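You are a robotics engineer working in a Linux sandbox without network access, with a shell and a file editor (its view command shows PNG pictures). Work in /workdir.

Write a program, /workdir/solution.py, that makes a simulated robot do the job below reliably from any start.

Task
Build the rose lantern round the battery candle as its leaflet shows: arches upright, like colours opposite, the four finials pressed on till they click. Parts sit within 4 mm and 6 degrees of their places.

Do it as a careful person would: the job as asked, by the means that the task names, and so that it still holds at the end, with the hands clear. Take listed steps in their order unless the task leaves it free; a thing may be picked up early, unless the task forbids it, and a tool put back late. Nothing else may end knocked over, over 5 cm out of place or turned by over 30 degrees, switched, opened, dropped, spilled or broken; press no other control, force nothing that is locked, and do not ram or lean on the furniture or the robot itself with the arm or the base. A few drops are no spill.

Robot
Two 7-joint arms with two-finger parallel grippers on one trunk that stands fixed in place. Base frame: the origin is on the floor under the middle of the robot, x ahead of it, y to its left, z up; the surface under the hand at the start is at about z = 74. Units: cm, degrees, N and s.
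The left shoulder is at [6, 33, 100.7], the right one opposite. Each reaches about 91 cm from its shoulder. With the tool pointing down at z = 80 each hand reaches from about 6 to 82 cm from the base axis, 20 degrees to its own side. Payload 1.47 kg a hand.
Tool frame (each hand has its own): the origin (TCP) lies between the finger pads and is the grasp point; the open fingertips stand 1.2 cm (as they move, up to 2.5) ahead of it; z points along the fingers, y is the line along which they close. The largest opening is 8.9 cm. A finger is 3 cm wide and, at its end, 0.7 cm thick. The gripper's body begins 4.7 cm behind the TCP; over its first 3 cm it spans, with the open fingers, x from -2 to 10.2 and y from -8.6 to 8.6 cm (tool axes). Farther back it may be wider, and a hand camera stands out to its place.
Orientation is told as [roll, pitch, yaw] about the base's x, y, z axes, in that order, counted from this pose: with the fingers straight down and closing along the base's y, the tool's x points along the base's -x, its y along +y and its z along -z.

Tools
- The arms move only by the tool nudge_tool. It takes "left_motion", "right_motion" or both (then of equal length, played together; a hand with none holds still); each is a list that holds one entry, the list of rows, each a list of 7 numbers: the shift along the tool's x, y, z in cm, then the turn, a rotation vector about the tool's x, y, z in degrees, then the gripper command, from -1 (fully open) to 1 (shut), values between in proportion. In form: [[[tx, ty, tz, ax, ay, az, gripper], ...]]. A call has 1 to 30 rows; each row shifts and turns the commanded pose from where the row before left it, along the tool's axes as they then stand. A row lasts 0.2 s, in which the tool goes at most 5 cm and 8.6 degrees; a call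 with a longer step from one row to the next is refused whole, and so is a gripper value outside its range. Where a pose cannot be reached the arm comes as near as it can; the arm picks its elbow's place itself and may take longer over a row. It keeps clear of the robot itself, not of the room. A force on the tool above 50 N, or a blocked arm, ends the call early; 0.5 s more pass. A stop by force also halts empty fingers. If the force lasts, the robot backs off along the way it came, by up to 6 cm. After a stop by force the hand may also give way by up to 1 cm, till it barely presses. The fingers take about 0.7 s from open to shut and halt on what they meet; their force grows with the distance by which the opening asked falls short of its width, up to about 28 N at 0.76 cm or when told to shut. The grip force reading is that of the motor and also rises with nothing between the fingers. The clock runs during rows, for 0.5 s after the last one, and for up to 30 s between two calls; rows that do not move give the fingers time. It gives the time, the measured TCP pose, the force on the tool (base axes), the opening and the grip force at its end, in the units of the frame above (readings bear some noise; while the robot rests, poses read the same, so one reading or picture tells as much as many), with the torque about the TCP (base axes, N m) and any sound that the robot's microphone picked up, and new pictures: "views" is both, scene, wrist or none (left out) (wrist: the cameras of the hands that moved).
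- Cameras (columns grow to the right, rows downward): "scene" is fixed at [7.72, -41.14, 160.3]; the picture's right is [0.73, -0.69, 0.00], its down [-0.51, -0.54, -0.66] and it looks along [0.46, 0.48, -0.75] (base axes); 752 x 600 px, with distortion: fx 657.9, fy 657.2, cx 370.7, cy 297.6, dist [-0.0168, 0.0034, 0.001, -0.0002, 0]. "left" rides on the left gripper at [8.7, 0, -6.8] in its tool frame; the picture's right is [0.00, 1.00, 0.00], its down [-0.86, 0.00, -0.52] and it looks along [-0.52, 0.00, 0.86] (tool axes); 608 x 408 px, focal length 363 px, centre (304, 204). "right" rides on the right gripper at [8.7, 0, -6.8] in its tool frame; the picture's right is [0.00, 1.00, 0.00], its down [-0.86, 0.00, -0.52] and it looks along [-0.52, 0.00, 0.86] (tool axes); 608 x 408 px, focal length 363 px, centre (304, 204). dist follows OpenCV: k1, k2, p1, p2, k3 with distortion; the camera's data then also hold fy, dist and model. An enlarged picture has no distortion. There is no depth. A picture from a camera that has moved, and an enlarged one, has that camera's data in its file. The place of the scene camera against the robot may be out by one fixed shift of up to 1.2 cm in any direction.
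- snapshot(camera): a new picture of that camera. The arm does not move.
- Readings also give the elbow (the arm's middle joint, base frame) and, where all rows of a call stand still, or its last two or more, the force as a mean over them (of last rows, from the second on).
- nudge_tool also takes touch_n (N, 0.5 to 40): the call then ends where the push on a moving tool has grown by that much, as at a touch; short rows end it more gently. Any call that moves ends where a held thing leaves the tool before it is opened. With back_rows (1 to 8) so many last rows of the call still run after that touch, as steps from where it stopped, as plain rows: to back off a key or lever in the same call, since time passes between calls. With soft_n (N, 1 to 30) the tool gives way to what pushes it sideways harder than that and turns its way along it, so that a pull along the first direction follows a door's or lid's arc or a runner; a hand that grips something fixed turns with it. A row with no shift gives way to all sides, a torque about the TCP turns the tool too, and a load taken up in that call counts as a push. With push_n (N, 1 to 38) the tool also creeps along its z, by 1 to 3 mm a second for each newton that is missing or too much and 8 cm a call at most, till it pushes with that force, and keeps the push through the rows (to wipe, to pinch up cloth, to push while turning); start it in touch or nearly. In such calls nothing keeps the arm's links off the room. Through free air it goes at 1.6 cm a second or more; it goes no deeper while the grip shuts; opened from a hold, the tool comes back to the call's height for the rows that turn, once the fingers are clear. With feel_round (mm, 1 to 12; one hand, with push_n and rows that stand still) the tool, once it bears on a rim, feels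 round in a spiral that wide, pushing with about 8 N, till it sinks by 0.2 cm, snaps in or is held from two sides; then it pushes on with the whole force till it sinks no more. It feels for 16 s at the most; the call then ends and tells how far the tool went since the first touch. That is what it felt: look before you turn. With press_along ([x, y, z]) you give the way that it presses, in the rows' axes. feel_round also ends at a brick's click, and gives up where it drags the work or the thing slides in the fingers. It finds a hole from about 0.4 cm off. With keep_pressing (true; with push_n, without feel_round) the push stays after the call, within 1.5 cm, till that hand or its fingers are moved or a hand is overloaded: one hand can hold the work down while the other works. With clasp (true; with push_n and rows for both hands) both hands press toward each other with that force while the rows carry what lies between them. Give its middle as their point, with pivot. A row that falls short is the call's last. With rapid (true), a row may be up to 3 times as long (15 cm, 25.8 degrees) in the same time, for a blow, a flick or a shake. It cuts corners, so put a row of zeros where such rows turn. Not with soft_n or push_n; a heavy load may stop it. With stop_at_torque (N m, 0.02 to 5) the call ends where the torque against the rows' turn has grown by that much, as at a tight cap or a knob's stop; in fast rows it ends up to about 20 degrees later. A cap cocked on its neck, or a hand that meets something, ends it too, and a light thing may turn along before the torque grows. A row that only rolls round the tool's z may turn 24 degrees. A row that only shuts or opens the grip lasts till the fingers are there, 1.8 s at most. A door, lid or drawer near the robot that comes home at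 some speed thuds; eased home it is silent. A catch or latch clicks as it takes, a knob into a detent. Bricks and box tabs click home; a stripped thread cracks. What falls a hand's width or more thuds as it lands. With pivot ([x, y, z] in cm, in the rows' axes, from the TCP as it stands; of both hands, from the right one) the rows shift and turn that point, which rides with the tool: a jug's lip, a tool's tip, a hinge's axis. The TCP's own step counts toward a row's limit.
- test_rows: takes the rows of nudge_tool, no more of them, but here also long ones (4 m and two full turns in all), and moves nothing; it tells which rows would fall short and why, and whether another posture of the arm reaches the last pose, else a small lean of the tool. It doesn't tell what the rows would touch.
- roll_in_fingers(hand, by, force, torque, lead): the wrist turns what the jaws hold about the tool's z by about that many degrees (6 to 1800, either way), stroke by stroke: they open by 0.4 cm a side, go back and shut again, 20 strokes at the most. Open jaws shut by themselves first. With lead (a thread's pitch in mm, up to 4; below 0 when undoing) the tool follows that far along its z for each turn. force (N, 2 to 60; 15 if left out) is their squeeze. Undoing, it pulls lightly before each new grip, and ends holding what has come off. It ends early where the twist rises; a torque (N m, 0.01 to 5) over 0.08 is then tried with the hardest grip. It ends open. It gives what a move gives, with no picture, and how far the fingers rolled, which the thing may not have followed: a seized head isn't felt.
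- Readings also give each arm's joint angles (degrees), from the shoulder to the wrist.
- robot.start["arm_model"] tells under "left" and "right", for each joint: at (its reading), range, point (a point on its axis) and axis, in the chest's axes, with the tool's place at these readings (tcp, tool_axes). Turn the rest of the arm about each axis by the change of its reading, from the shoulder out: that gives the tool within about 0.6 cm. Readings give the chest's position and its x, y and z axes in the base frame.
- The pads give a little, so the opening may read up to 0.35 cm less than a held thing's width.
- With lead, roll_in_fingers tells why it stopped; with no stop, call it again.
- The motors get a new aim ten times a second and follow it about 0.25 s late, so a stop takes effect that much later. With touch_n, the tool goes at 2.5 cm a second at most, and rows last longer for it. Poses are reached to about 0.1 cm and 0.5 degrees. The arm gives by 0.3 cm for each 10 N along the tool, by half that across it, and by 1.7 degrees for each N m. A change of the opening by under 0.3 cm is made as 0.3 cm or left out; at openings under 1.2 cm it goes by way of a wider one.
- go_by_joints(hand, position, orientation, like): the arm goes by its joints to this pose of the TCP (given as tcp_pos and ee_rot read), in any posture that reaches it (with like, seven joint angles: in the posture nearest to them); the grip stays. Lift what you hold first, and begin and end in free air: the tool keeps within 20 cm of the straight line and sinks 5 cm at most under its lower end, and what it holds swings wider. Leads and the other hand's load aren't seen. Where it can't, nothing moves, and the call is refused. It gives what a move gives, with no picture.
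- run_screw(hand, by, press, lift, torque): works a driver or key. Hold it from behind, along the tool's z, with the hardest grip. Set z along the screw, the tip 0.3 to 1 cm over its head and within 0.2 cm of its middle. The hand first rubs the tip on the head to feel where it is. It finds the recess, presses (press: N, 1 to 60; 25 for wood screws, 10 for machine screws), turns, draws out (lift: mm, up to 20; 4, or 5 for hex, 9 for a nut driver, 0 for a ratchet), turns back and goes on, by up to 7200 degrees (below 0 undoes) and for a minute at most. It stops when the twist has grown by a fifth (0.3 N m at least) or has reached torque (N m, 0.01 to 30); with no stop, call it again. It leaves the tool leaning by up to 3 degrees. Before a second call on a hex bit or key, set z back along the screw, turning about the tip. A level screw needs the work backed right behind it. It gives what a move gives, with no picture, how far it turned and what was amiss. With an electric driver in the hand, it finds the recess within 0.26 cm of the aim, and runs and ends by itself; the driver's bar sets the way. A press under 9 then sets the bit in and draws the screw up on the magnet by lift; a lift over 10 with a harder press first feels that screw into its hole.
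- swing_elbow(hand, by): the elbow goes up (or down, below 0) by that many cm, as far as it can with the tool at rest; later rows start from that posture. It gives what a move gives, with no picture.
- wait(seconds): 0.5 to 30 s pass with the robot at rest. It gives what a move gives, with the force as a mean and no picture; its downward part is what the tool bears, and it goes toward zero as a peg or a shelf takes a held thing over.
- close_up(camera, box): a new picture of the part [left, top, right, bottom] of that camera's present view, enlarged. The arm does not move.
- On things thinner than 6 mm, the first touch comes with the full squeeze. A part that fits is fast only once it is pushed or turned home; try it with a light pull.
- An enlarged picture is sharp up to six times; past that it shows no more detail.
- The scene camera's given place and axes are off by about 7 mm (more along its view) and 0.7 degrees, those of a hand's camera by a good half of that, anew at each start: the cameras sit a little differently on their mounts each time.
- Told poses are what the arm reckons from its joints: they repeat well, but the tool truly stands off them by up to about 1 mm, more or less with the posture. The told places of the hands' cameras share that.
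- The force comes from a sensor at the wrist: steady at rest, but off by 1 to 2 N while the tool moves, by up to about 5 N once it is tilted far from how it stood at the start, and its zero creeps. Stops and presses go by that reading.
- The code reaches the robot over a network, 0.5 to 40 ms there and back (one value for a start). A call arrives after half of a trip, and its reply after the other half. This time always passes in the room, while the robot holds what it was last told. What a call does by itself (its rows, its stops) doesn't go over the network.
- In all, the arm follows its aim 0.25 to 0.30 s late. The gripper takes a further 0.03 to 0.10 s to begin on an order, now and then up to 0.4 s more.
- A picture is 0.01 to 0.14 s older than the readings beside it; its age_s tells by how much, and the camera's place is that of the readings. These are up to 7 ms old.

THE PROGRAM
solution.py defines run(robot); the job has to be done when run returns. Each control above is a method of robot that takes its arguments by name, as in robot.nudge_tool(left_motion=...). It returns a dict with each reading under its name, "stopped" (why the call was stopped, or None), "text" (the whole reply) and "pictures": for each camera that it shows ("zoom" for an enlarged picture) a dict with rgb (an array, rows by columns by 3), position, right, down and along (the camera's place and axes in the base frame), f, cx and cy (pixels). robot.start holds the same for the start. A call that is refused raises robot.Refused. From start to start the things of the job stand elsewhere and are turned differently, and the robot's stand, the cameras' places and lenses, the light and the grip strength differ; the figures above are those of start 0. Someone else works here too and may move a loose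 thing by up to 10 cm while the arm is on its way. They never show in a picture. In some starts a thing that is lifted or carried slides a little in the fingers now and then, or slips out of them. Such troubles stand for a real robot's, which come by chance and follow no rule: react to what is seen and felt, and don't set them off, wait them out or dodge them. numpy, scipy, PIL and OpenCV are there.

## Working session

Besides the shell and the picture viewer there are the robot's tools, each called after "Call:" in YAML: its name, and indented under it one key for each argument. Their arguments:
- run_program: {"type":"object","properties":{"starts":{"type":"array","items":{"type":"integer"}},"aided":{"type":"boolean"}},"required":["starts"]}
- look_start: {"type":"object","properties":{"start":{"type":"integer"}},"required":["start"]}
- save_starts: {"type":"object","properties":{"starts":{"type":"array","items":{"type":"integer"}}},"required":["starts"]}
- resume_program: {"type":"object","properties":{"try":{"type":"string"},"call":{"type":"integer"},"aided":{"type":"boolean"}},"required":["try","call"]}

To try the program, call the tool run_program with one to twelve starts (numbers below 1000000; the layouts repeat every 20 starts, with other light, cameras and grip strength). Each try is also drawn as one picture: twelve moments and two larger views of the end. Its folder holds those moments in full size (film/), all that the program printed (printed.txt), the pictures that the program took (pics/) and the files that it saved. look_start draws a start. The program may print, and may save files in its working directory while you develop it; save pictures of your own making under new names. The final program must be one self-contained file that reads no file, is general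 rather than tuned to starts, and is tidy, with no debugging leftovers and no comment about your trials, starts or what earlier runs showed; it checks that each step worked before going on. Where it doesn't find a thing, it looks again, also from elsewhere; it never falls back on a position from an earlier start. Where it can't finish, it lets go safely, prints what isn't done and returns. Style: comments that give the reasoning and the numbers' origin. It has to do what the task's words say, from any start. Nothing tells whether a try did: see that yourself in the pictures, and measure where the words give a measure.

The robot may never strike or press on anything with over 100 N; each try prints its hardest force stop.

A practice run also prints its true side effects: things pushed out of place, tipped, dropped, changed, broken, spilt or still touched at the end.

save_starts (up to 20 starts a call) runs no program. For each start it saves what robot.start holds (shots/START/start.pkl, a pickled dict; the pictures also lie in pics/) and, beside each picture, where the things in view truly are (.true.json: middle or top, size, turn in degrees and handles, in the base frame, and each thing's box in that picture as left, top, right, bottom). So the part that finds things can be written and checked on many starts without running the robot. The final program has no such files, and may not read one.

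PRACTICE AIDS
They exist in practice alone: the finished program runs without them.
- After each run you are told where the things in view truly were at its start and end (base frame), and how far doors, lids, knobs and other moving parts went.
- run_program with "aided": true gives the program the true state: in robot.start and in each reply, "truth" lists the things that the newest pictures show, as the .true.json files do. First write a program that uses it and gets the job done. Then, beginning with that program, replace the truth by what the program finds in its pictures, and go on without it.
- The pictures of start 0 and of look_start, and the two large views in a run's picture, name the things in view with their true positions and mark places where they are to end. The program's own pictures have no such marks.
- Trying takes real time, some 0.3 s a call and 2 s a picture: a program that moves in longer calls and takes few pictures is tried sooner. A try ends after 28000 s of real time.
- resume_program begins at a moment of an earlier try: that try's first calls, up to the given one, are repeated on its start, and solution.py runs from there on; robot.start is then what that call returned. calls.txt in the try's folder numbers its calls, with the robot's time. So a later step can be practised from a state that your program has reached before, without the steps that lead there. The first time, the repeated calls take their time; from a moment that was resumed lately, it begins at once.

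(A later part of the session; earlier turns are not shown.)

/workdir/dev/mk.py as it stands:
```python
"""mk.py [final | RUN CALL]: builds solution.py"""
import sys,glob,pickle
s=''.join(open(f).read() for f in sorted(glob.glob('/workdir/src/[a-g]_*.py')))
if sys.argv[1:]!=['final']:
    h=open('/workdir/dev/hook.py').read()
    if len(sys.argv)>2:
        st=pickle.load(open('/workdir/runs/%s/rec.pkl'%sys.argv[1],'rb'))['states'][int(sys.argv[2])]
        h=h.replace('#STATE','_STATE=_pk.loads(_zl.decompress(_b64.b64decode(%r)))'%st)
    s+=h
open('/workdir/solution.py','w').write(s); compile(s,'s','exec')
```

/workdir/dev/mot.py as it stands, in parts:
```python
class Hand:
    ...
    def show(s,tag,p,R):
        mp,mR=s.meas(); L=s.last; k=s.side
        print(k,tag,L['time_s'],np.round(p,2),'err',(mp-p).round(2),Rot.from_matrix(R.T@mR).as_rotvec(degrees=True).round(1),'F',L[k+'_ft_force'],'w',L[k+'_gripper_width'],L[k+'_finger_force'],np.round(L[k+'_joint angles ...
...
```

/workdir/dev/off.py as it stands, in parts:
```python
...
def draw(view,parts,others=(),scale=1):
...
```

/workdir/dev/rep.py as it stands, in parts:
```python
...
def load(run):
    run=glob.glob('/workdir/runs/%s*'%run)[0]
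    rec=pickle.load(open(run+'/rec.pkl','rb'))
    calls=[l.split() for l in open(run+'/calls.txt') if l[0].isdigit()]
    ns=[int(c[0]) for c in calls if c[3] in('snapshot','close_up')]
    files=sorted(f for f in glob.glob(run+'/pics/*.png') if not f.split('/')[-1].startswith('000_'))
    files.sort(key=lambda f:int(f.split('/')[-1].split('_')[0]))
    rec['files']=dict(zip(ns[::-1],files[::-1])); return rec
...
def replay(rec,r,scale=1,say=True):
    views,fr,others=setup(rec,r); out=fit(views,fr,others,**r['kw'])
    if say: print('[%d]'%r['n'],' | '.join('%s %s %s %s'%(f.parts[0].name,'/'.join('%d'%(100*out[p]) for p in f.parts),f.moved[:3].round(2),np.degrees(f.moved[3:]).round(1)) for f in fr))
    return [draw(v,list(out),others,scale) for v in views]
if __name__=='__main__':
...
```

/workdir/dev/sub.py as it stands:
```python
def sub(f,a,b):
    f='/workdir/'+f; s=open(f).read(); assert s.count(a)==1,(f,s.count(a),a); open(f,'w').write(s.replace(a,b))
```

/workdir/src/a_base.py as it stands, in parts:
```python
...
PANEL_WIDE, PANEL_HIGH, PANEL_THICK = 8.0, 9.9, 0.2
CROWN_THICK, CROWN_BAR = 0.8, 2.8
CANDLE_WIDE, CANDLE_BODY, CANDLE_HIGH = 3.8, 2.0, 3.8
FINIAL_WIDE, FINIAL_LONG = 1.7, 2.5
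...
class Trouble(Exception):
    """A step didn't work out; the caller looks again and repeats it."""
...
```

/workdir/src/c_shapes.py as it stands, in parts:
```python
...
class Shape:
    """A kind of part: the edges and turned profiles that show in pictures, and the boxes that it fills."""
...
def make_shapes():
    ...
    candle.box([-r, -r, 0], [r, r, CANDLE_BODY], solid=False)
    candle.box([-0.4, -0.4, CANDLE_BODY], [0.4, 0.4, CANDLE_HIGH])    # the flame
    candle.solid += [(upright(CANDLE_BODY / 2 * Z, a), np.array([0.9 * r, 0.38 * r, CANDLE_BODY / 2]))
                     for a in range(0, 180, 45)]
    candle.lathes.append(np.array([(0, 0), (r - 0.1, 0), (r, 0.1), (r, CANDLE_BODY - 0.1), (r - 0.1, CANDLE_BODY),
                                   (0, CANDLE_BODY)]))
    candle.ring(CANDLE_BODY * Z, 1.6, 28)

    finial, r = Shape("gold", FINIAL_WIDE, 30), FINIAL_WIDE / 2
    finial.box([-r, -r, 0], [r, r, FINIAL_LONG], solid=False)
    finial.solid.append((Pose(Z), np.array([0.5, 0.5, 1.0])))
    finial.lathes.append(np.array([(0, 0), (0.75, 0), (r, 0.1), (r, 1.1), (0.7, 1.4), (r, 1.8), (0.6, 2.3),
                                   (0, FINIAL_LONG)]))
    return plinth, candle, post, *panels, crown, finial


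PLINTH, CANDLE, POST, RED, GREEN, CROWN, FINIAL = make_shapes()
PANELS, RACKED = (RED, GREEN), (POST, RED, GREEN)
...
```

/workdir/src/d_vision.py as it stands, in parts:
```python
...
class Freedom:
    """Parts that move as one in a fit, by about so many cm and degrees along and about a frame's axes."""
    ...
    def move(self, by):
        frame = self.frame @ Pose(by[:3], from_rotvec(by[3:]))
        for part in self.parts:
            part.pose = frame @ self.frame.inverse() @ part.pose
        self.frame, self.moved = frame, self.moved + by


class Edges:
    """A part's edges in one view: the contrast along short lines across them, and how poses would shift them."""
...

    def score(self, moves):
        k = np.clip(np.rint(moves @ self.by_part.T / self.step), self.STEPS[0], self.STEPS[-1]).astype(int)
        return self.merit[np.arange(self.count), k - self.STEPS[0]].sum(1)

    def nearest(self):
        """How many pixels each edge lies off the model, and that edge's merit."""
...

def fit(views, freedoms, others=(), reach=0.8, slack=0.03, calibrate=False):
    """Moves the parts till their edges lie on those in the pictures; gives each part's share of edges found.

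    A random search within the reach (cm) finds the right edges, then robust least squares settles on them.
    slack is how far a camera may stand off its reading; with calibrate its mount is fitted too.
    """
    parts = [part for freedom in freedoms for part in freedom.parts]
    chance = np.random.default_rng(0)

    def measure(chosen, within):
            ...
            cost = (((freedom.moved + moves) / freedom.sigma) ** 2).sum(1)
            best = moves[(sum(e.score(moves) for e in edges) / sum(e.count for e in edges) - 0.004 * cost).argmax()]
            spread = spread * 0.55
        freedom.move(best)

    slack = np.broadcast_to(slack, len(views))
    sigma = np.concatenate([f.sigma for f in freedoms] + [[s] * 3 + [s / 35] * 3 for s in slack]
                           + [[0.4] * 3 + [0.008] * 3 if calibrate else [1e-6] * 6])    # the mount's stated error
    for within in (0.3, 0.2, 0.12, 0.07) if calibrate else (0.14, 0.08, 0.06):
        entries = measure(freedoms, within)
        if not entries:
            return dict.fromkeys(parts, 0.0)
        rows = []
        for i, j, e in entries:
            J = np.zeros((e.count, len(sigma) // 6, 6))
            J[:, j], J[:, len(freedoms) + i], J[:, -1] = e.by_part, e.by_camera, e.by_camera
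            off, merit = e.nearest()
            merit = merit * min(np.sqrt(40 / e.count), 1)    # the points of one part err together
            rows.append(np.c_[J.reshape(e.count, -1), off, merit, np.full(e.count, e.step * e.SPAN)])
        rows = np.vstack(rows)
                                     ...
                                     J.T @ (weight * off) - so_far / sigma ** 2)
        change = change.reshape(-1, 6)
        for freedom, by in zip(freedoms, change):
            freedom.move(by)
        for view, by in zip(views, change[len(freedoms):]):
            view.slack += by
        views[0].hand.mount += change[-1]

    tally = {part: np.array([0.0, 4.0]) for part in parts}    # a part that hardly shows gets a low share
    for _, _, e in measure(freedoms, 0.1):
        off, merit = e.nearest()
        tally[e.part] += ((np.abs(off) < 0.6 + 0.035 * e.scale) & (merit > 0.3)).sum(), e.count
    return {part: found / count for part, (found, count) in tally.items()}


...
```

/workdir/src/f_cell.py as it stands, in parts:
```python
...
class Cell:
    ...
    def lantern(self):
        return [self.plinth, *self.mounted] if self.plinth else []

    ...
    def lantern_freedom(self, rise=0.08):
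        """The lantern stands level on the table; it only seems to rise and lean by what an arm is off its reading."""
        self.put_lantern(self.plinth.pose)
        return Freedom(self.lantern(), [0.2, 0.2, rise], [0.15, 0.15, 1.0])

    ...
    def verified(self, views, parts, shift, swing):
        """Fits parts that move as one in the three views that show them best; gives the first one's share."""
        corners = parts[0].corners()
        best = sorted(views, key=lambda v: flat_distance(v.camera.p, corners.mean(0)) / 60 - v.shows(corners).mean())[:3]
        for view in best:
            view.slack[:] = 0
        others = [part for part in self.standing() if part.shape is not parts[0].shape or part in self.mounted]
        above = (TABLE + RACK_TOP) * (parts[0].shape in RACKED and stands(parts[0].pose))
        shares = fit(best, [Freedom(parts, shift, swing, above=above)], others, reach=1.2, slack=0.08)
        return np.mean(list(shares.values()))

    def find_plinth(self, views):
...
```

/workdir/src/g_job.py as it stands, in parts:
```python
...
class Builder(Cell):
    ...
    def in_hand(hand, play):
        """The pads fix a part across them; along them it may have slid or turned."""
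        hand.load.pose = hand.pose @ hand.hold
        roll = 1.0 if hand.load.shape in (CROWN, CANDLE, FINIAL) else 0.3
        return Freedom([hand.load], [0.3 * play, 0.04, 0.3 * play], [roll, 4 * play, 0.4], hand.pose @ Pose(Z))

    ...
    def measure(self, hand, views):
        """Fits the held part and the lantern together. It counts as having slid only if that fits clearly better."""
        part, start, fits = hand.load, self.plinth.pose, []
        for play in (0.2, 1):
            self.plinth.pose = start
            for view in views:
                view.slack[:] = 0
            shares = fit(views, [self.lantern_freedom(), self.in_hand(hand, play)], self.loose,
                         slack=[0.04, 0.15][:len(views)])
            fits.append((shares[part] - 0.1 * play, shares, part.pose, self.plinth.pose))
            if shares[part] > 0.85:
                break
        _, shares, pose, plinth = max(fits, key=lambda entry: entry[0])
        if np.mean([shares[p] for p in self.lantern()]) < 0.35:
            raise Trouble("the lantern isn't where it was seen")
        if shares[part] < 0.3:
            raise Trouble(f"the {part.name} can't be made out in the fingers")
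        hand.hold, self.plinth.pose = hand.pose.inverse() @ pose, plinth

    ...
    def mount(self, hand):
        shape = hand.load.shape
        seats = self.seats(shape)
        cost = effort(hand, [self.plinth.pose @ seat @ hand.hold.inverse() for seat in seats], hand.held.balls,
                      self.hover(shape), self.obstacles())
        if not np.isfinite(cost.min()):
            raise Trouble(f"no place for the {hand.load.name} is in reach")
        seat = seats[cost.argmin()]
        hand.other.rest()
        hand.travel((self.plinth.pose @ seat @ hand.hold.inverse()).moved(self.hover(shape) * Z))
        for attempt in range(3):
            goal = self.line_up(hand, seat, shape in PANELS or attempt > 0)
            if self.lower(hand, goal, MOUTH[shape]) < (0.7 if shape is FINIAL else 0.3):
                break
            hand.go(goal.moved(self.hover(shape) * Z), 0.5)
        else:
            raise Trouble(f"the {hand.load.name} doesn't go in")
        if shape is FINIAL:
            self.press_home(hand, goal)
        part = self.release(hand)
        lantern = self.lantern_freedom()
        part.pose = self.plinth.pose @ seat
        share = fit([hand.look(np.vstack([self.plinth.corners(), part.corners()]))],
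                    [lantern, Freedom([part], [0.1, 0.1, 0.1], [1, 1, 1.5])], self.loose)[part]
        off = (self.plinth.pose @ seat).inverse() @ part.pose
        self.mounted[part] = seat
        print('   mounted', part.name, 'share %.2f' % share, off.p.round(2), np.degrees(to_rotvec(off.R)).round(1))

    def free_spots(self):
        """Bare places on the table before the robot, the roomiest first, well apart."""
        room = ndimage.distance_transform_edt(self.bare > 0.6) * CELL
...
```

View /workdir/tmp/a.png

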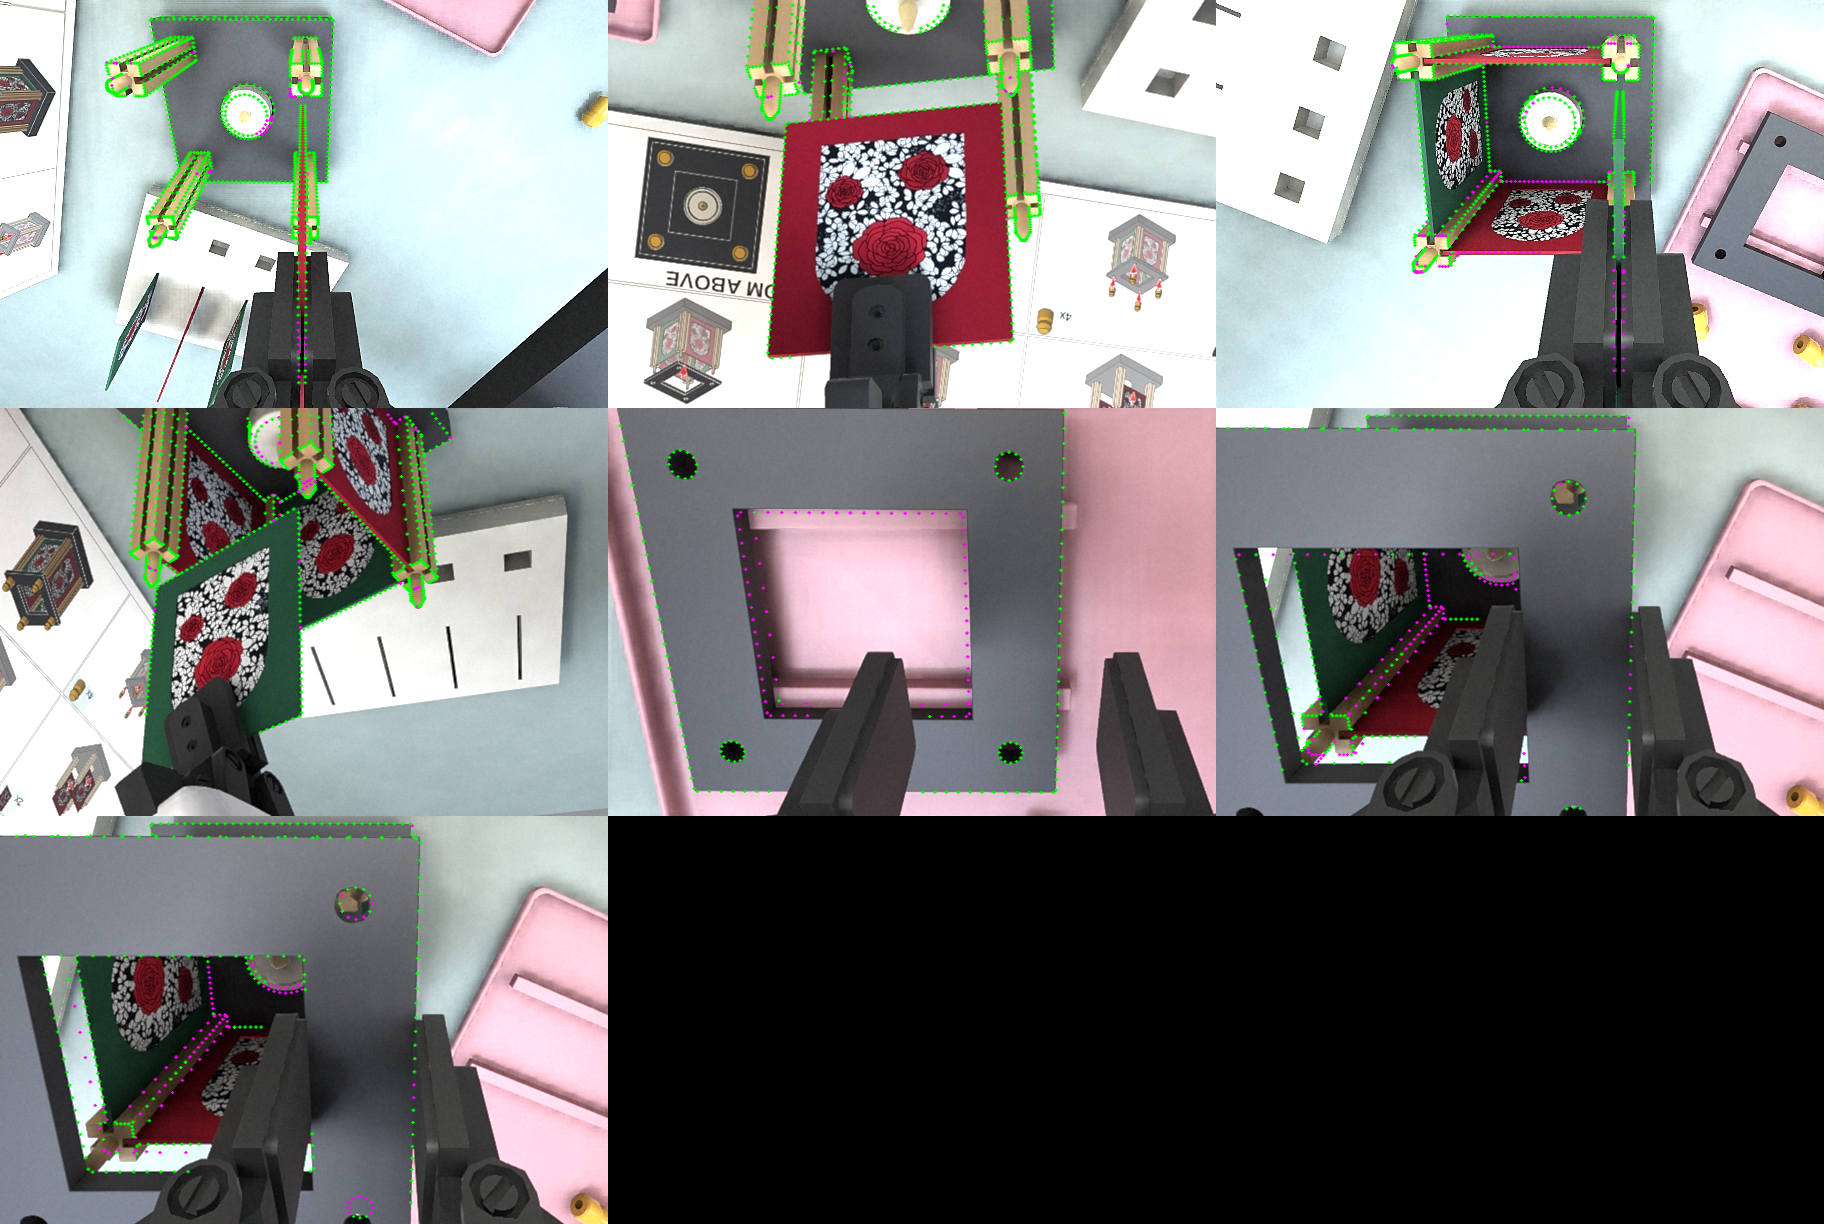

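```bash
cd /workdir && python - <<'EOF'
import sys; sys.path.insert(0,'dev')
from sub import sub
sub('src/a_base.py','CROWN_THICK, CROWN_BAR = 0.8, 2.8','CROWN_THICK, CROWN_BAR = 0.8, 2.7')
sub('src/d_vision.py','''    def score(self, moves):
        k = np.clip(np.rint(moves @ self.by_part.T / self.step), self.STEPS[0], self.STEPS[-1]).astype(int)
''','''    def score(self, moves, of_camera):
        shifts = moves @ (self.by_camera if of_camera else self.by_part).T
        k = np.clip(np.rint(shifts / self.step), self.STEPS[0], self.STEPS[-1]).astype(int)
''')
s=open('src/d_vision.py').read()
a=s.index('def fit(views'); b=s.index('    for within in (0.3, 0.2, 0.12, 0.07)')
s=s[:a]+'''def search(edges, so_far, sigma, breadth, of_camera=False):
    """The small move that lays the most of these edges on the pictures': random tries, ever closer round the best."""
    chance, best, spread = np.random.default_rng(0), np.zeros(6), sigma * breadth
    for _ in range(5 if edges else 0):
        moves = np.vstack([best, best + spread * chance.standard_normal((700, 6))])
        merit = sum(e.score(moves, of_camera) for e in edges) / sum(e.count for e in edges)
        best = moves[(merit - 0.004 * (((so_far + moves) / sigma) ** 2).sum(1)).argmax()]
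        spread = spread * 0.55
    return best


def fit(views, freedoms, others=(), reach=0.8, slack=0.03, calibrate=False):
    """Moves the parts till their edges lie on those in the pictures; gives each part's share of edges found.

    A search within the reach (cm) finds the right edges, then robust least squares settles on them.
    slack is how far each camera may stand off its reading; with calibrate its mount is fitted too.
    """
    parts = [part for freedom in freedoms for part in freedom.parts]
    slack = np.outer(np.broadcast_to(slack, len(views)), [1, 1, 1, 1 / 35, 1 / 35, 1 / 35])    # 35 cm: a usual lever

    def measure(chosen, within, seen=views):
        boxes = [box for part in {*parts, *others} for box in part.boxes(solid=True)]
        found = [(i, j, Edges(view, part, freedom, boxes, within)) for i, view in enumerate(seen)
                 for j, freedom in enumerate(chosen) for part in freedom.parts]
        return [entry for entry in found if entry[2].count]

    # A view with much slack is first laid onto what the others show.
    firm = [view for view, play in zip(views, slack) if play[0] < 0.1]
    for seen, within in [(firm, reach)] * (len(firm) < len(views)) + [(views, reach), (views, reach / 2.5)]:
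        for freedom in freedoms:
            edges = [entry[2] for entry in measure([freedom], within, seen)]
            freedom.move(search(edges, freedom.moved, freedom.sigma, within / reach))
        for view, play in zip(views, slack):
            if view not in firm:
                edges = [entry[2] for entry in measure(freedoms, within, [view])]
                view.slack += search(edges, view.slack, play, within / reach, of_camera=True)

    mount = [0.4] * 3 + [0.008] * 3 if calibrate else [1e-6] * 6    # the mount's stated error
    sigma = np.concatenate([*(freedom.sigma for freedom in freedoms), *slack, mount])
'''+s[b:]
s=s.replace('''    tally = {part: np.array([0.0, 4.0]) for part in parts}    # a part that hardly shows gets a low share
    for _, _, e in measure(freedoms, 0.1):
        off, merit = e.nearest()
        tally[e.part] += ((np.abs(off) < 0.6 + 0.035 * e.scale) & (merit > 0.3)).sum(), e.count
    return {part: found / count for part, (found, count) in tally.items()}
''','''    tally = {key: np.array([0.0, 4.0]) for key in (*parts, *freedoms)}    # what hardly shows gets a low share
    for _, j, e in measure(freedoms, 0.1):
        off, merit = e.nearest()
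        for key in (e.part, freedoms[j]):
            tally[key] += ((np.abs(off) < 0.6 + 0.035 * e.scale) & (merit > 0.3)).sum(), e.count
    return {key: found / count for key, (found, count) in tally.items()}
''').replace("return dict.fromkeys(parts, 0.0)","return dict.fromkeys((*parts, *freedoms), 0.0)").replace('''gives each part's share of edges found.''','''gives the share of edges found, by part and freedom.''')
open('src/d_vision.py','w').write(s)
sub('src/f_cell.py','''        shares = fit(best, [Freedom(parts, shift, swing, above=above)], others, reach=1.2, slack=0.08)
        return np.mean(list(shares.values()))
''','''        freedom = Freedom(parts, shift, swing, above=above)
        return fit(best, [freedom], others, reach=1.2, slack=0.08)[freedom]
''')
sub('src/g_job.py','''            shares = fit(views, [self.lantern_freedom(), self.in_hand(hand, play)], self.loose,
                         slack=[0.04, 0.15][:len(views)])
            fits.append((shares[part] - 0.1 * play, shares, part.pose, self.plinth.pose))
            if shares[part] > 0.85:
                break
        _, shares, pose, plinth = max(fits, key=lambda entry: entry[0])
        if np.mean([shares[p] for p in self.lantern()]) < 0.35:
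            raise Trouble("the lantern isn't where it was seen")
        if shares[part] < 0.3:
''','''            lantern = self.lantern_freedom()
            shares = fit(views, [lantern, self.in_hand(hand, play)], self.loose, slack=[0.04, 0.15][:len(views)])
            fits.append((shares[lantern], shares[part], play, part.pose, self.plinth.pose))
            if shares[part] > 0.85:
                break
        built, held, _, pose, plinth = max(fits, key=lambda entry: entry[0] + entry[1] - 0.1 * entry[2])
        if built < 0.45:
            raise Trouble("the lantern isn't where it was seen")
        if held < 0.3:
''')
sub('src/g_job.py','''        return Freedom([hand.load], [0.3 * play, 0.04, 0.3 * play], [roll''','''        along = 0.3 * play + 0.15 * (hand.load.shape in PANELS)    # a panel was only seen edge-on before the grip
        return Freedom([hand.load], [along, 0.04, 0.3 * play], [roll''')
sub('src/g_job.py','shape in PANELS or attempt > 0','shape in (*PANELS, CROWN) or attempt > 0')
sub('dev/rep.py','draw(v,list(out),others,scale)','draw(v,[p for p in out if isinstance(p,Part)],others,scale)')
EOF
python dev/rep.py 018_start4 176 179 199 202 222 234 240; python dev/mk.py 018_start4 230
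```

```text
[176] plinth 95/54/84/88/85/90/94 [-0.05  0.03 -0.03] [-0.  -0.   0.1] | red panel 88 [ 0.07  0.01 -0.08] [ 0.1 -0.1 -0. ]
[179] plinth 93/63/86/89/85/87/94 [-0.06 -0.01 -0.04] [ 0.  -0.  -0.2] | red panel 97 [ 0.04  0.01 -0.09] [ 0.1 -0.1  0.1]
[199] plinth 92/75/86/90/94/90/89/93 [-0.05 -0.06  0.11] [ 0.1 -0.  -0.1] | green panel 84 [ 0.12 -0.    0.15] [ 0.  -0.3 -0.2]
[199] plinth 92/75/87/89/95/90/89/92 [-0.   -0.08  0.04] [ 0.1 -0.  -0.1] | green panel 89 [ 0.21 -0.01  0.27] [ 0.1 -0.4  0. ]
[202] plinth 93/73/81/89/93/92/91/76 [-0.07 -0.    0.01] [0.1 0.  0.1] | green panel 92 [-0.09 -0.02 -0.04] [0.  0.  0.1]
[222] plinth 87/66/90/90/87/94/70/70/83 [ 0.02 -0.01 -0.02] [ 0.1 -0.1  0.1] | green panel 83 [ 0.09 -0.01 -0.01] [-0.   0.2 -0.1]
[234] crown 96 [-0.16  0.03 -0.  ] [ 0.1  0.  -0.1]
[240] plinth 74/37/42/0/0/0/73/0/58/0 [ 0.14 -0.2  -0.03] [0. 0. 0.] | crown 93 [-0.01 -0.08  0.02] [ 0.6 -0.3  0.3]
[240] plinth 74/37/42/0/0/0/73/0/58/0 [ 0.14 -0.2  -0.03] [0. 0. 0.] | crown 93 [-0.01 -0.07  0.03] [ 0.7 -0.4  0.3]
```

Call:
resume_program:
  try: "018_start4"
  call: 230

```text
start 4: the program ran to its end; ended at 442 s after 29 calls; force stops 0; side effects: none; picture: runs/019_start4/film.png
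truly, at the start (base frame, cm): lantern plinth middle [66.9, 2.3, 75.2], turned -157.0 degrees; grooved post middle [55.0, 17.0, 81.3], turned -90.0 degrees; red window panel middle [55.2, 27.0, 79.5], turned -90.0 degrees; grooved post middle [60.0, 17.0, 81.3], turned -90.0 degrees; green window panel middle [60.2, 27.0, 79.5], turned -90.0 degrees; grooved post middle [65.0, 17.0, 81.3], turned -90.0 degrees; red window panel middle [65.2, 27.0, 79.5], turned -90.0 degrees; grooved post middle [70.0, 17.0, 81.3], turned -90.0 degrees; green window panel middle [70.2, 27.0, 79.5], turned -90.0 degrees; lantern crown middle [67.0, -16.8, 75.6], turned -90.0 degrees; battery candle middle [67.0, -27.5, 76.3], turned -90.0 degrees; finial middle [39.7, -8.8, 74.8], turned 85.0 degrees; finial middle [57.6, -22.7, 75.2], turned -13.0 degrees; finial middle [52.3, -25.2, 75.2], turned 0.0 degrees; finial middle [56.4, -13.5, 75.2], turned -54.0 degrees; lantern parts tray middle [63.0, -20.3, 74.6], turned -90.0 degrees
truly, at the end (base frame, cm): lantern plinth middle [66.9, 2.2, 75.2], turned -156.0 degrees; grooved post middle [64.6, -3.7, 81.5], turned -156.0 degrees; red window panel middle [62.8, 0.4, 81.3], turned -66.0 degrees; grooved post middle [72.9, -0.1, 81.5], turned -156.0 degrees; green window panel middle [64.9, 25.9, 76.1], turned -91.0 degrees; grooved post middle [69.2, 8.2, 81.5], turned -66.0 degrees; red window panel middle [71.1, 4.1, 81.3], turned -66.0 degrees; grooved post middle [61.0, 4.6, 81.5], turned -157.0 degrees; green window panel middle [68.7, -1.9, 81.3], turned 23.0 degrees; lantern crown middle [66.9, 2.3, 86.8], turned -66.0 degrees; battery candle middle [67.0, 2.3, 77.8], turned -156.0 degrees; finial middle [39.7, -8.8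, 74.8], turned 85.0 degrees; finial middle [57.6, -22.7, 75.2], turned -13.0 degrees; finial middle [52.3, -25.2, 75.2], turned 0.0 degrees; finial middle [56.4, -13.5, 75.2], turned -54.0 degrees; lantern parts tray middle [63.0, -20.3, 74.6], turned -90.0 degrees
== [230] t=394.9 add crown
   pick right crown(66.9,-16.8,75.2|0) tool yaw -180 tilt 15
   [234] fit crown 89 [-0.14  0.02  0.01] [ 0.  -0.  -0.1]
   [242] fit plinth 90/25/87/80/86/82/85/44/0/83 [ 0.16 -0.23  0.15] [-0.  -0.  -0.2] | crown 96 [-0.04 -0.04  0.27] [-1.3 -0.8 -0.4]
   [245] fit plinth 92/30/88/88/88/82/87/0/0/83 [0.03 0.01 0.06] [-0.1 -0.1  0. ] | crown 95 [-0.03 -0.01  0.1 ] [ 0.1  0.1 -0. ]
   [246] at [0.06 0.05 2.33] rot [ 0.2  0.  -0. ] F [ 0.1 -0.1  0.1] w 2.67
   [249] at [0.11 0.08 0.01] rot [ 0.2 -0.1 -0. ] F [-0.6 -0.5  6.5] w 2.67
   [252] fit plinth 85/54/77/90/87/85/71/0/0/0 [-0.    0.01  0.09] [-0.   0.1  0.1] | crown 85 [-0.06 -0.08  0.05] [ 0.  -0.3  0.1]
   mounted crown share 0.86 [-0.04 -0.07 -0.04] [-0.  -0.2 -0.1]
== [252] t=429.7 add finial
   [256] fit finial 67 [-0.02  0.03 -0.  ] [-0.  -0.   3.8]
   pick left finial(39.4,-9.9,74.8|83) tool yaw 83 tilt 0
   [259] fit finial 45 [ 0.05 -0.1   0.  ] [ 0.  -0.   0.9]
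   [259] trouble in pick: the finial isn't where it was seen
Traceback (most recent call last):
  File "solution.py", line 1582, in run
    try: _run(_Rec(robot))
         ~~~~^^^^^^^^^^^^^
  File "solution.py", line 1498, in run
    job.add(shape)
    ~~~~~~~^^^^^^^
  File "solution.py", line 1544, in g
    try: r=f(s,*a,**k)
           ~^^^^^^^^^^
  File "solution.py", line 1474, in add
    self.stand_up(parts[0])
    ~~~~~~~~~~~~~^^^^^^^^^^
  File "solution.py", line 1462, in stand_up
    self.pick(hand, *how)
    ~~~~~~~~~^^^^^^^^^^^^
  File "solution.py", line 1544, in g
    try: r=f(s,*a,**k)
           ~^^^^^^^^^^
  File "solution.py", line 1260, in pick
    raise Trouble(f"the {part.name} isn't where it was seen")
<run_path>.Trouble: the finial isn't where it was seen

cpu 6 s
```

```bash
cd /workdir && diff <(sed -n 186,214p runs/018_start4/calls.txt) <(sed -n 186,214p runs/019_start4/calls.txt) -y -W 130; head -3 runs/019_start4/calls.txt; python dev/rep.py 019_start4 242 252 256 259
```

```text
186 309.0 s nudge_tool						186 309.0 s nudge_tool
187 309.1 s close_up						187 309.1 s close_up
188 312.8 s go_by_joints					188 312.8 s go_by_joints
189 314.0 s go_by_joints					189 314.0 s go_by_joints
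190 316.2 s go_by_joints					190 316.2 s go_by_joints
191 316.3 s close_up						191 316.3 s close_up
192 319.9 s nudge_tool						192 319.9 s nudge_tool
193 320.8 s nudge_tool						193 320.8 s nudge_tool
194 322.6 s nudge_tool						194 322.6 s nudge_tool
195 324.1 s go_by_joints					195 324.1 s go_by_joints
196 327.4 s go_by_joints				      |	196 325.6 s go_by_joints
197 330.4 s go_by_joints				      |	197 328.6 s go_by_joints
198 330.4 s snapshot					      |	198 328.7 s snapshot
199 330.4 s close_up					      |	199 328.7 s close_up
200 332.0 s nudge_tool					      |	200 330.3 s nudge_tool
201 332.0 s snapshot					      |	201 330.3 s snapshot
202 332.0 s close_up					      |	202 330.3 s close_up
203 334.2 s nudge_tool					      |	203 332.5 s nudge_tool
204 337.6 s nudge_tool					      |	204 335.9 s nudge_tool
205 344.2 s nudge_tool					      |	205 342.5 s nudge_tool
206 344.9 s nudge_tool					      |	206 343.2 s nudge_tool
207 348.2 s nudge_tool					      |	207 346.8 s nudge_tool
208 349.2 s nudge_tool					      |	208 347.8 s nudge_tool
209 350.7 s nudge_tool					      |	209 349.3 s nudge_tool
210 350.8 s close_up					      |	210 349.4 s close_up
211 353.9 s go_by_joints				      |	211 352.5 s go_by_joints
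212 355.1 s go_by_joints				      |	212 355.8 s go_by_joints
213 358.6 s go_by_joints				      |	213 359.4 s go_by_joints
214 358.7 s close_up					      |	214 359.4 s close_up
1 0.8 s nudge_tool
2 1.6 s nudge_tool
3 2.3 s nudge_tool
[242] plinth 90/25/87/80/86/82/85/44/0/83 [ 0.16 -0.23  0.15] [-0.  -0.  -0.2] | crown 96 [-0.04 -0.04  0.27] [-1.3 -0.8 -0.4]
[252] plinth 85/54/77/90/87/85/71/0/0/0 [-0.    0.01  0.09] [-0.   0.1  0.1] | crown 85 [-0.06 -0.08  0.05] [ 0.  -0.3  0.1]
[256] finial 67 [-0.02  0.03 -0.  ] [-0.  -0.   3.8]
[259] finial 45 [ 0.05 -0.1   0.  ] [ 0.  -0.   0.9]
```

View /workdir/tmp/a.png

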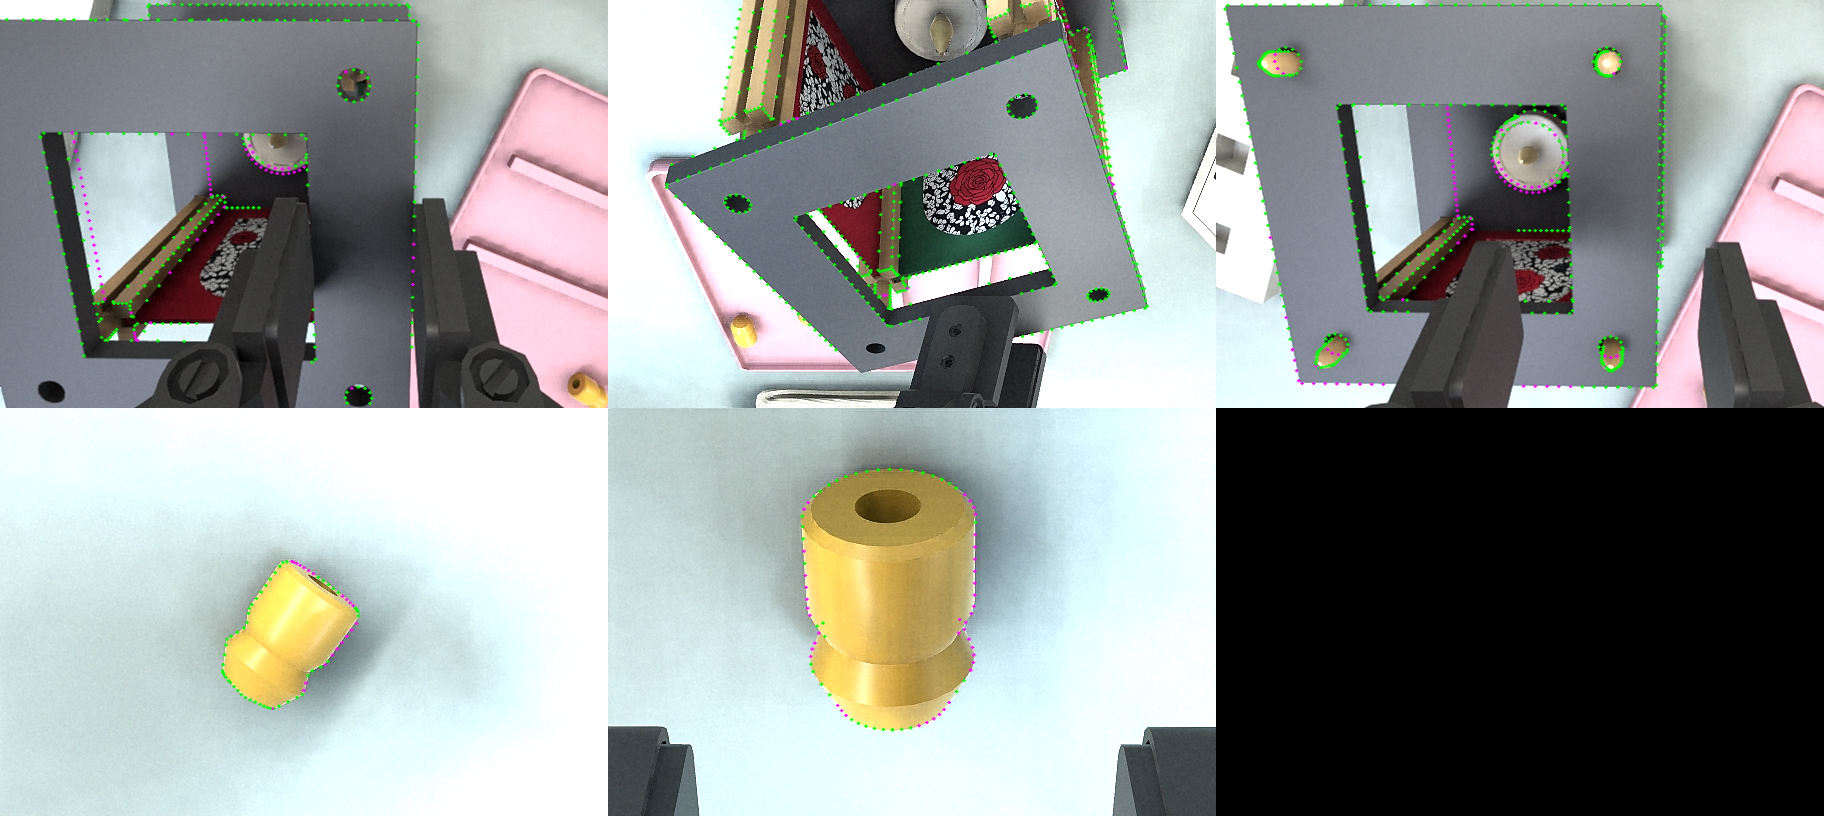

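```bash
cd /workdir && python - <<'EOF'
import sys; sys.path.insert(0,'dev')
from sub import sub
sub('src/c_shapes.py','Shape("gold", FINIAL_WIDE','Shape("brass", FINIAL_WIDE')
sub('src/d_vision.py','''                red=(''','''                brass=(np.abs(hue - 42) < 16) & (sat > 0.12) & (value > 30),    # gold, but also in glare and shade
                red=(''')
EOF
python dev/rep.py 019_start4 256 259; python dev/mk.py 019_start4 252
```

```text
[256] finial 94 [-0.03  0.02  0.01] [0.  0.  5.1]
[259] finial 94 [ 0.04 -0.1   0.01] [-0. -0.  1.]
```

Call:
resume_program:
  try: "019_start4"
  call: 252

```text
start 4: the program ran to its end; ended at 526 s after 54 calls; force stops 0; side effects: lamp finial0 is still touched; picture: runs/020_start4/film.png
truly, at the start (base frame, cm): lantern plinth middle [66.9, 2.3, 75.2], turned -157.0 degrees; grooved post middle [55.0, 17.0, 81.3], turned -90.0 degrees; red window panel middle [55.2, 27.0, 79.5], turned -90.0 degrees; grooved post middle [60.0, 17.0, 81.3], turned -90.0 degrees; green window panel middle [60.2, 27.0, 79.5], turned -90.0 degrees; grooved post middle [65.0, 17.0, 81.3], turned -90.0 degrees; red window panel middle [65.2, 27.0, 79.5], turned -90.0 degrees; grooved post middle [70.0, 17.0, 81.3], turned -90.0 degrees; green window panel middle [70.2, 27.0, 79.5], turned -90.0 degrees; lantern crown middle [67.0, -16.8, 75.6], turned -90.0 degrees; battery candle middle [67.0, -27.5, 76.3], turned -90.0 degrees; finial middle [39.7, -8.8, 74.8], turned 85.0 degrees; finial middle [57.6, -22.7, 75.2], turned -13.0 degrees; finial middle [52.3, -25.2, 75.2], turned 0.0 degrees; finial middle [56.4, -13.5, 75.2], turned -54.0 degrees; lantern parts tray middle [63.0, -20.3, 74.6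], turned -90.0 degrees
truly, at the end (base frame, cm): lantern plinth middle [66.9, 2.2, 75.2], turned -156.0 degrees; grooved post middle [64.6, -3.7, 81.5], turned -156.0 degrees; red window panel middle [62.8, 0.4, 81.3], turned -66.0 degrees; grooved post middle [72.8, -0.1, 81.5], turned -157.0 degrees; green window panel middle [64.9, 25.9, 76.1], turned -91.0 degrees; grooved post middle [69.2, 8.1, 81.5], turned -66.0 degrees; red window panel middle [71.1, 4.0, 81.3], turned -66.0 degrees; grooved post middle [61.0, 4.6, 81.5], turned -157.0 degrees; green window panel middle [68.8, -1.8, 81.3], turned 23.0 degrees; lantern crown middle [66.9, 2.2, 86.8], turned -66.0 degrees; battery candle middle [67.0, 2.3, 77.8], turned -156.0 degrees; finial middle [69.2, 8.1, 88.5], turned 99.0 degrees; finial middle [57.6, -22.7, 75.2], turned -13.0 degrees; finial middle [52.3, -25.2, 75.2], turned 0.0 degrees; finial middle [56.4, -13.5, 75.2], turned -54.0 degrees; lantern leaflet middle [90.7, 8.2, 87.3], turned -88.0 degrees
ft hand): TOUCH 
   [304] at [ 0.09 -0.01  0.13] rot [-0.1 -0.5 -0. ] F [-0.4  0.   0.6] w 1.64
   [305] nudge_tool stopped in row 23 (left hand): TOUCH 
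   [305] at [ 0.17 -0.03  0.16] rot [-0.3  0.3  0.1] F [-0.6  0.   1.6] w 1.64
time_s: 519.9
left_tcp_pos: [69.19, 8.11, 90.42]
left_ee_rot: [0.4, -0.5, 173.5]
left_ft_force: [-0.6, 0.0, 1.6]
left_moment: [0.01, -0.08, 0.0]
left_gripper_width: 1.64
left_finger_force: 28.5
left_joint angles: [21.2, 48.3, 0.3, 56.3, 0.3, 75.8, 14.8]
left_elbow: [29.6, 23.82, 116.31]
right_tcp_pos: [33.01, -42.06, 104.01]
right_ee_rot: [0.1, 0.1, 160.1]
right_ft_force: [0.0, 0.1, 0.6]
right_moment: [-0.02, 0.01, 0.01]
right_gripper_width: 3.23
right_finger_force: 0.1
right_joint angles: [-17.8, -38.6, -0.4, 138.4, -0.4, 80.1, 1.8]
right_elbow: [-7.5, -28.69, 126.9]
left joints allow a turn about the tool's z of: [200.0, -170.0]
chest position: [-0.0, 0.02, 100.7]
chest axes: [[1.0, 0.0, 0.0], [0.0, 1.0, 0.0], [0.0, 0.0, 1.0]]
stopped in row 23 (left hand): the force on the tool changed by as much as was asked; the commanded pose now lies on the row's line, as far along as the tool got
   [306] nudge_tool  {'heard': 'snap'}
   [306] trouble in mount: the left hand didn't get there (out of reach)
Traceback (most recent call last):
  File "solution.py", line 1583, in run
    try: _run(_Rec(robot))
         ~~~~^^^^^^^^^^^^^
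  File "solution.py", line 1499, in run
    job.add(shape)
    ~~~~~~~^^^^^^^
  File "solution.py", line 1545, in g
    try: r=f(s,*a,**k)
           ~^^^^^^^^^^
  File "solution.py", line 1481, in add
    self.mount(hand)
    ~~~~~~~~~~^^^^^^
  File "solution.py", line 1545, in g
    try: r=f(s,*a,**k)
           ~^^^^^^^^^^
  File "solution.py", line 1388, in mount
    self.press_home(hand, goal)
    ~~~~~~~~~~~~~~~^^^^^^^^^^^^
  File "solution.py", line 1366, in press_home
    hand.go(goal.moved(-1.2 * Z), 0.05, touch_n=force)
    ~~~~~~~^^^^^^^^^^^^^^^^^^^^^^^^^^^^^^^^^^^^^^^^^^^
  File "solution.py", line 287, in go
    return self.follow(between(self.aim, goal, step), **options)
           ~~~~~~~~~~~^^^^^^^^^^^^^^^^^^^^^^^^^^^^^^^^^^^^^^^^^^
  File "solution.py", line 268, in follow
    if self.arrive(reply, part[-1], "touch_n" in options):
       ~~~~~~~~~~~^^^^^^^^^^^^^^^^^^^^^^^^^^^^^^^^^^^^^^^
  File "solution.py", line 283, in arrive
    raise Trouble(f"the {self.side} hand didn't get there ({stopped or 'out of reach'})")
<run_path>.Trouble: the left hand didn't get there (out of reach)

cpu 7 s
```

```bash
cd /workdir && grep -v '^left\|^right\|^chest\|^time_s\|^stopped' runs/020_start4/printed.txt | cut -c1-170 | head -32; python dev/rep.py 020_start4
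```

```text
== [252] t=428.0 add finial
   [256] fit finial 94 [-0.03  0.02  0.  ] [-0.   0.   5.2]
   pick left finial(39.4,-9.9,74.9|85) tool yaw 85 tilt 0
   [259] fit finial 94 [ 0.02 -0.02  0.01] [-0.  -0.  -0.2]
   [265] nudge_tool stopped in row 15 (left hand): TOUCH 
   [265] at [-0.03  0.   -0.  ] rot [-0.1  0.3  0. ] F [ 0.   0.2 -0.1] w 1.68
   [271] fit finial 93 [ 0.03 -0.01  0.01] [-0.  -0.  -0.3]
   pick right finial(45.1,6.1,74.9|-240) tool yaw -240 tilt 59
   [275] fit finial 95 [ 0.17  0.06 -0.02] [-0.  -0.   0.2]
   [282] nudge_tool stopped in row 11 (right hand): TOUCH 
   [282] at [ 0.03 -0.03  0.26] rot [ 0.1 -0.   0.1] F [ 0.2 -0.2  0.4] w 1.64
   [289] fit finial 83 [-0.03  0.01  0.01] [-0. -0. -0.]
   pick left finial(41.2,-22.0,74.0|0) tool yaw -239 tilt 0
   [292] fit finial 86 [ 0.04 -0.01  0.01] [-0.1  0.1  0. ]
   [298] fit plinth 88/0/81/84/57/80/0/75/0/0/83 [-0.14  0.27  0.  ] [ 0.1 -0.1  0.1] | finial 84 [ 0.03 -0.02  0.  ] [0.2 0.2 0. ]
   [298] fit plinth 88/0/81/86/57/80/0/75/0/0/83 [-0.13  0.27  0.  ] [ 0.1 -0.1  0.1] | finial 84 [-0.01 -0.02  0.05] [0.2 1.5 0. ]
   [300] fit plinth 88/0/84/81/56/76/0/82/0/0/82 [-0.09 -0.04 -0.01] [ 0.1 -0.  -0.1] | finial 82 [-0.01  0.01 -0.01] [-0.1 -0.   0. ]
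   [300] fit plinth 88/0/84/81/56/76/0/82/0/0/82 [-0.1  -0.04 -0.  ] [ 0.1 -0.  -0.1] | finial 83 [-0.08  0.01  0.02] [-0.1  1.1  0. ]
   [301] at [-0.02 -0.08  1.49] rot [ 0.  -0.1 -0. ] F [ 0.1  0.  -0.3] w 1.64
   [304] nudge_tool stopped in row 13 (left hand): TOUCH 
   [304] at [ 0.09 -0.01  0.13] rot [-0.1 -0.5 -0. ] F [-0.4  0.   0.6] w 1.64
   [305] nudge_tool stopped in row 23 (left hand): TOUCH 
   [305] at [ 0.17 -0.03  0.16] rot [-0.3  0.3  0.1] F [-0.6  0.   1.6] w 1.64
   [306] nudge_tool  {'heard': 'snap'}
   [306] trouble in mount: the left hand didn't get there (out of reach)
Traceback (most recent call last):
  File "solution.py", line 1583, in run
    try: _run(_Rec(robot))
         ~~~~^^^^^^^^^^^^^
  File "solution.py", line 1499, in run
    job.add(shape)
    ~~~~~~~^^^^^^^
[256] finial 94 [-0.03  0.02  0.  ] [-0.   0.   5.2]
[259] finial 94 [ 0.02 -0.02  0.01] [-0.  -0.  -0.2]
[271] finial 93 [ 0.03 -0.01  0.01] [-0.  -0.  -0.3]
[275] finial 95 [ 0.17  0.06 -0.02] [-0.  -0.   0.2]
[289] finial 83 [-0.03  0.01  0.01] [-0. -0. -0.]
[292] finial 86 [ 0.04 -0.01  0.01] [-0.1  0.1  0. ]
[298] plinth 88/0/81/84/57/80/0/75/0/0/83 [-0.14  0.27  0.  ] [ 0.1 -0.1  0.1] | finial 84 [ 0.03 -0.02  0.  ] [0.2 0.2 0. ]
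[298] plinth 88/0/81/86/57/80/0/75/0/0/83 [-0.13  0.27  0.  ] [ 0.1 -0.1  0.1] | finial 84 [-0.01 -0.02  0.05] [0.2 1.5 0. ]
[300] plinth 88/0/84/81/56/76/0/82/0/0/82 [-0.09 -0.04 -0.01] [ 0.1 -0.  -0.1] | finial 82 [-0.01  0.01 -0.01] [-0.1 -0.   0. ]
[300] plinth 88/0/84/81/56/76/0/82/0/0/82 [-0.1  -0.04 -0.  ] [ 0.1 -0.  -0.1] | finial 83 [-0.08  0.01  0.02] [-0.1  1.1  0. ]
```

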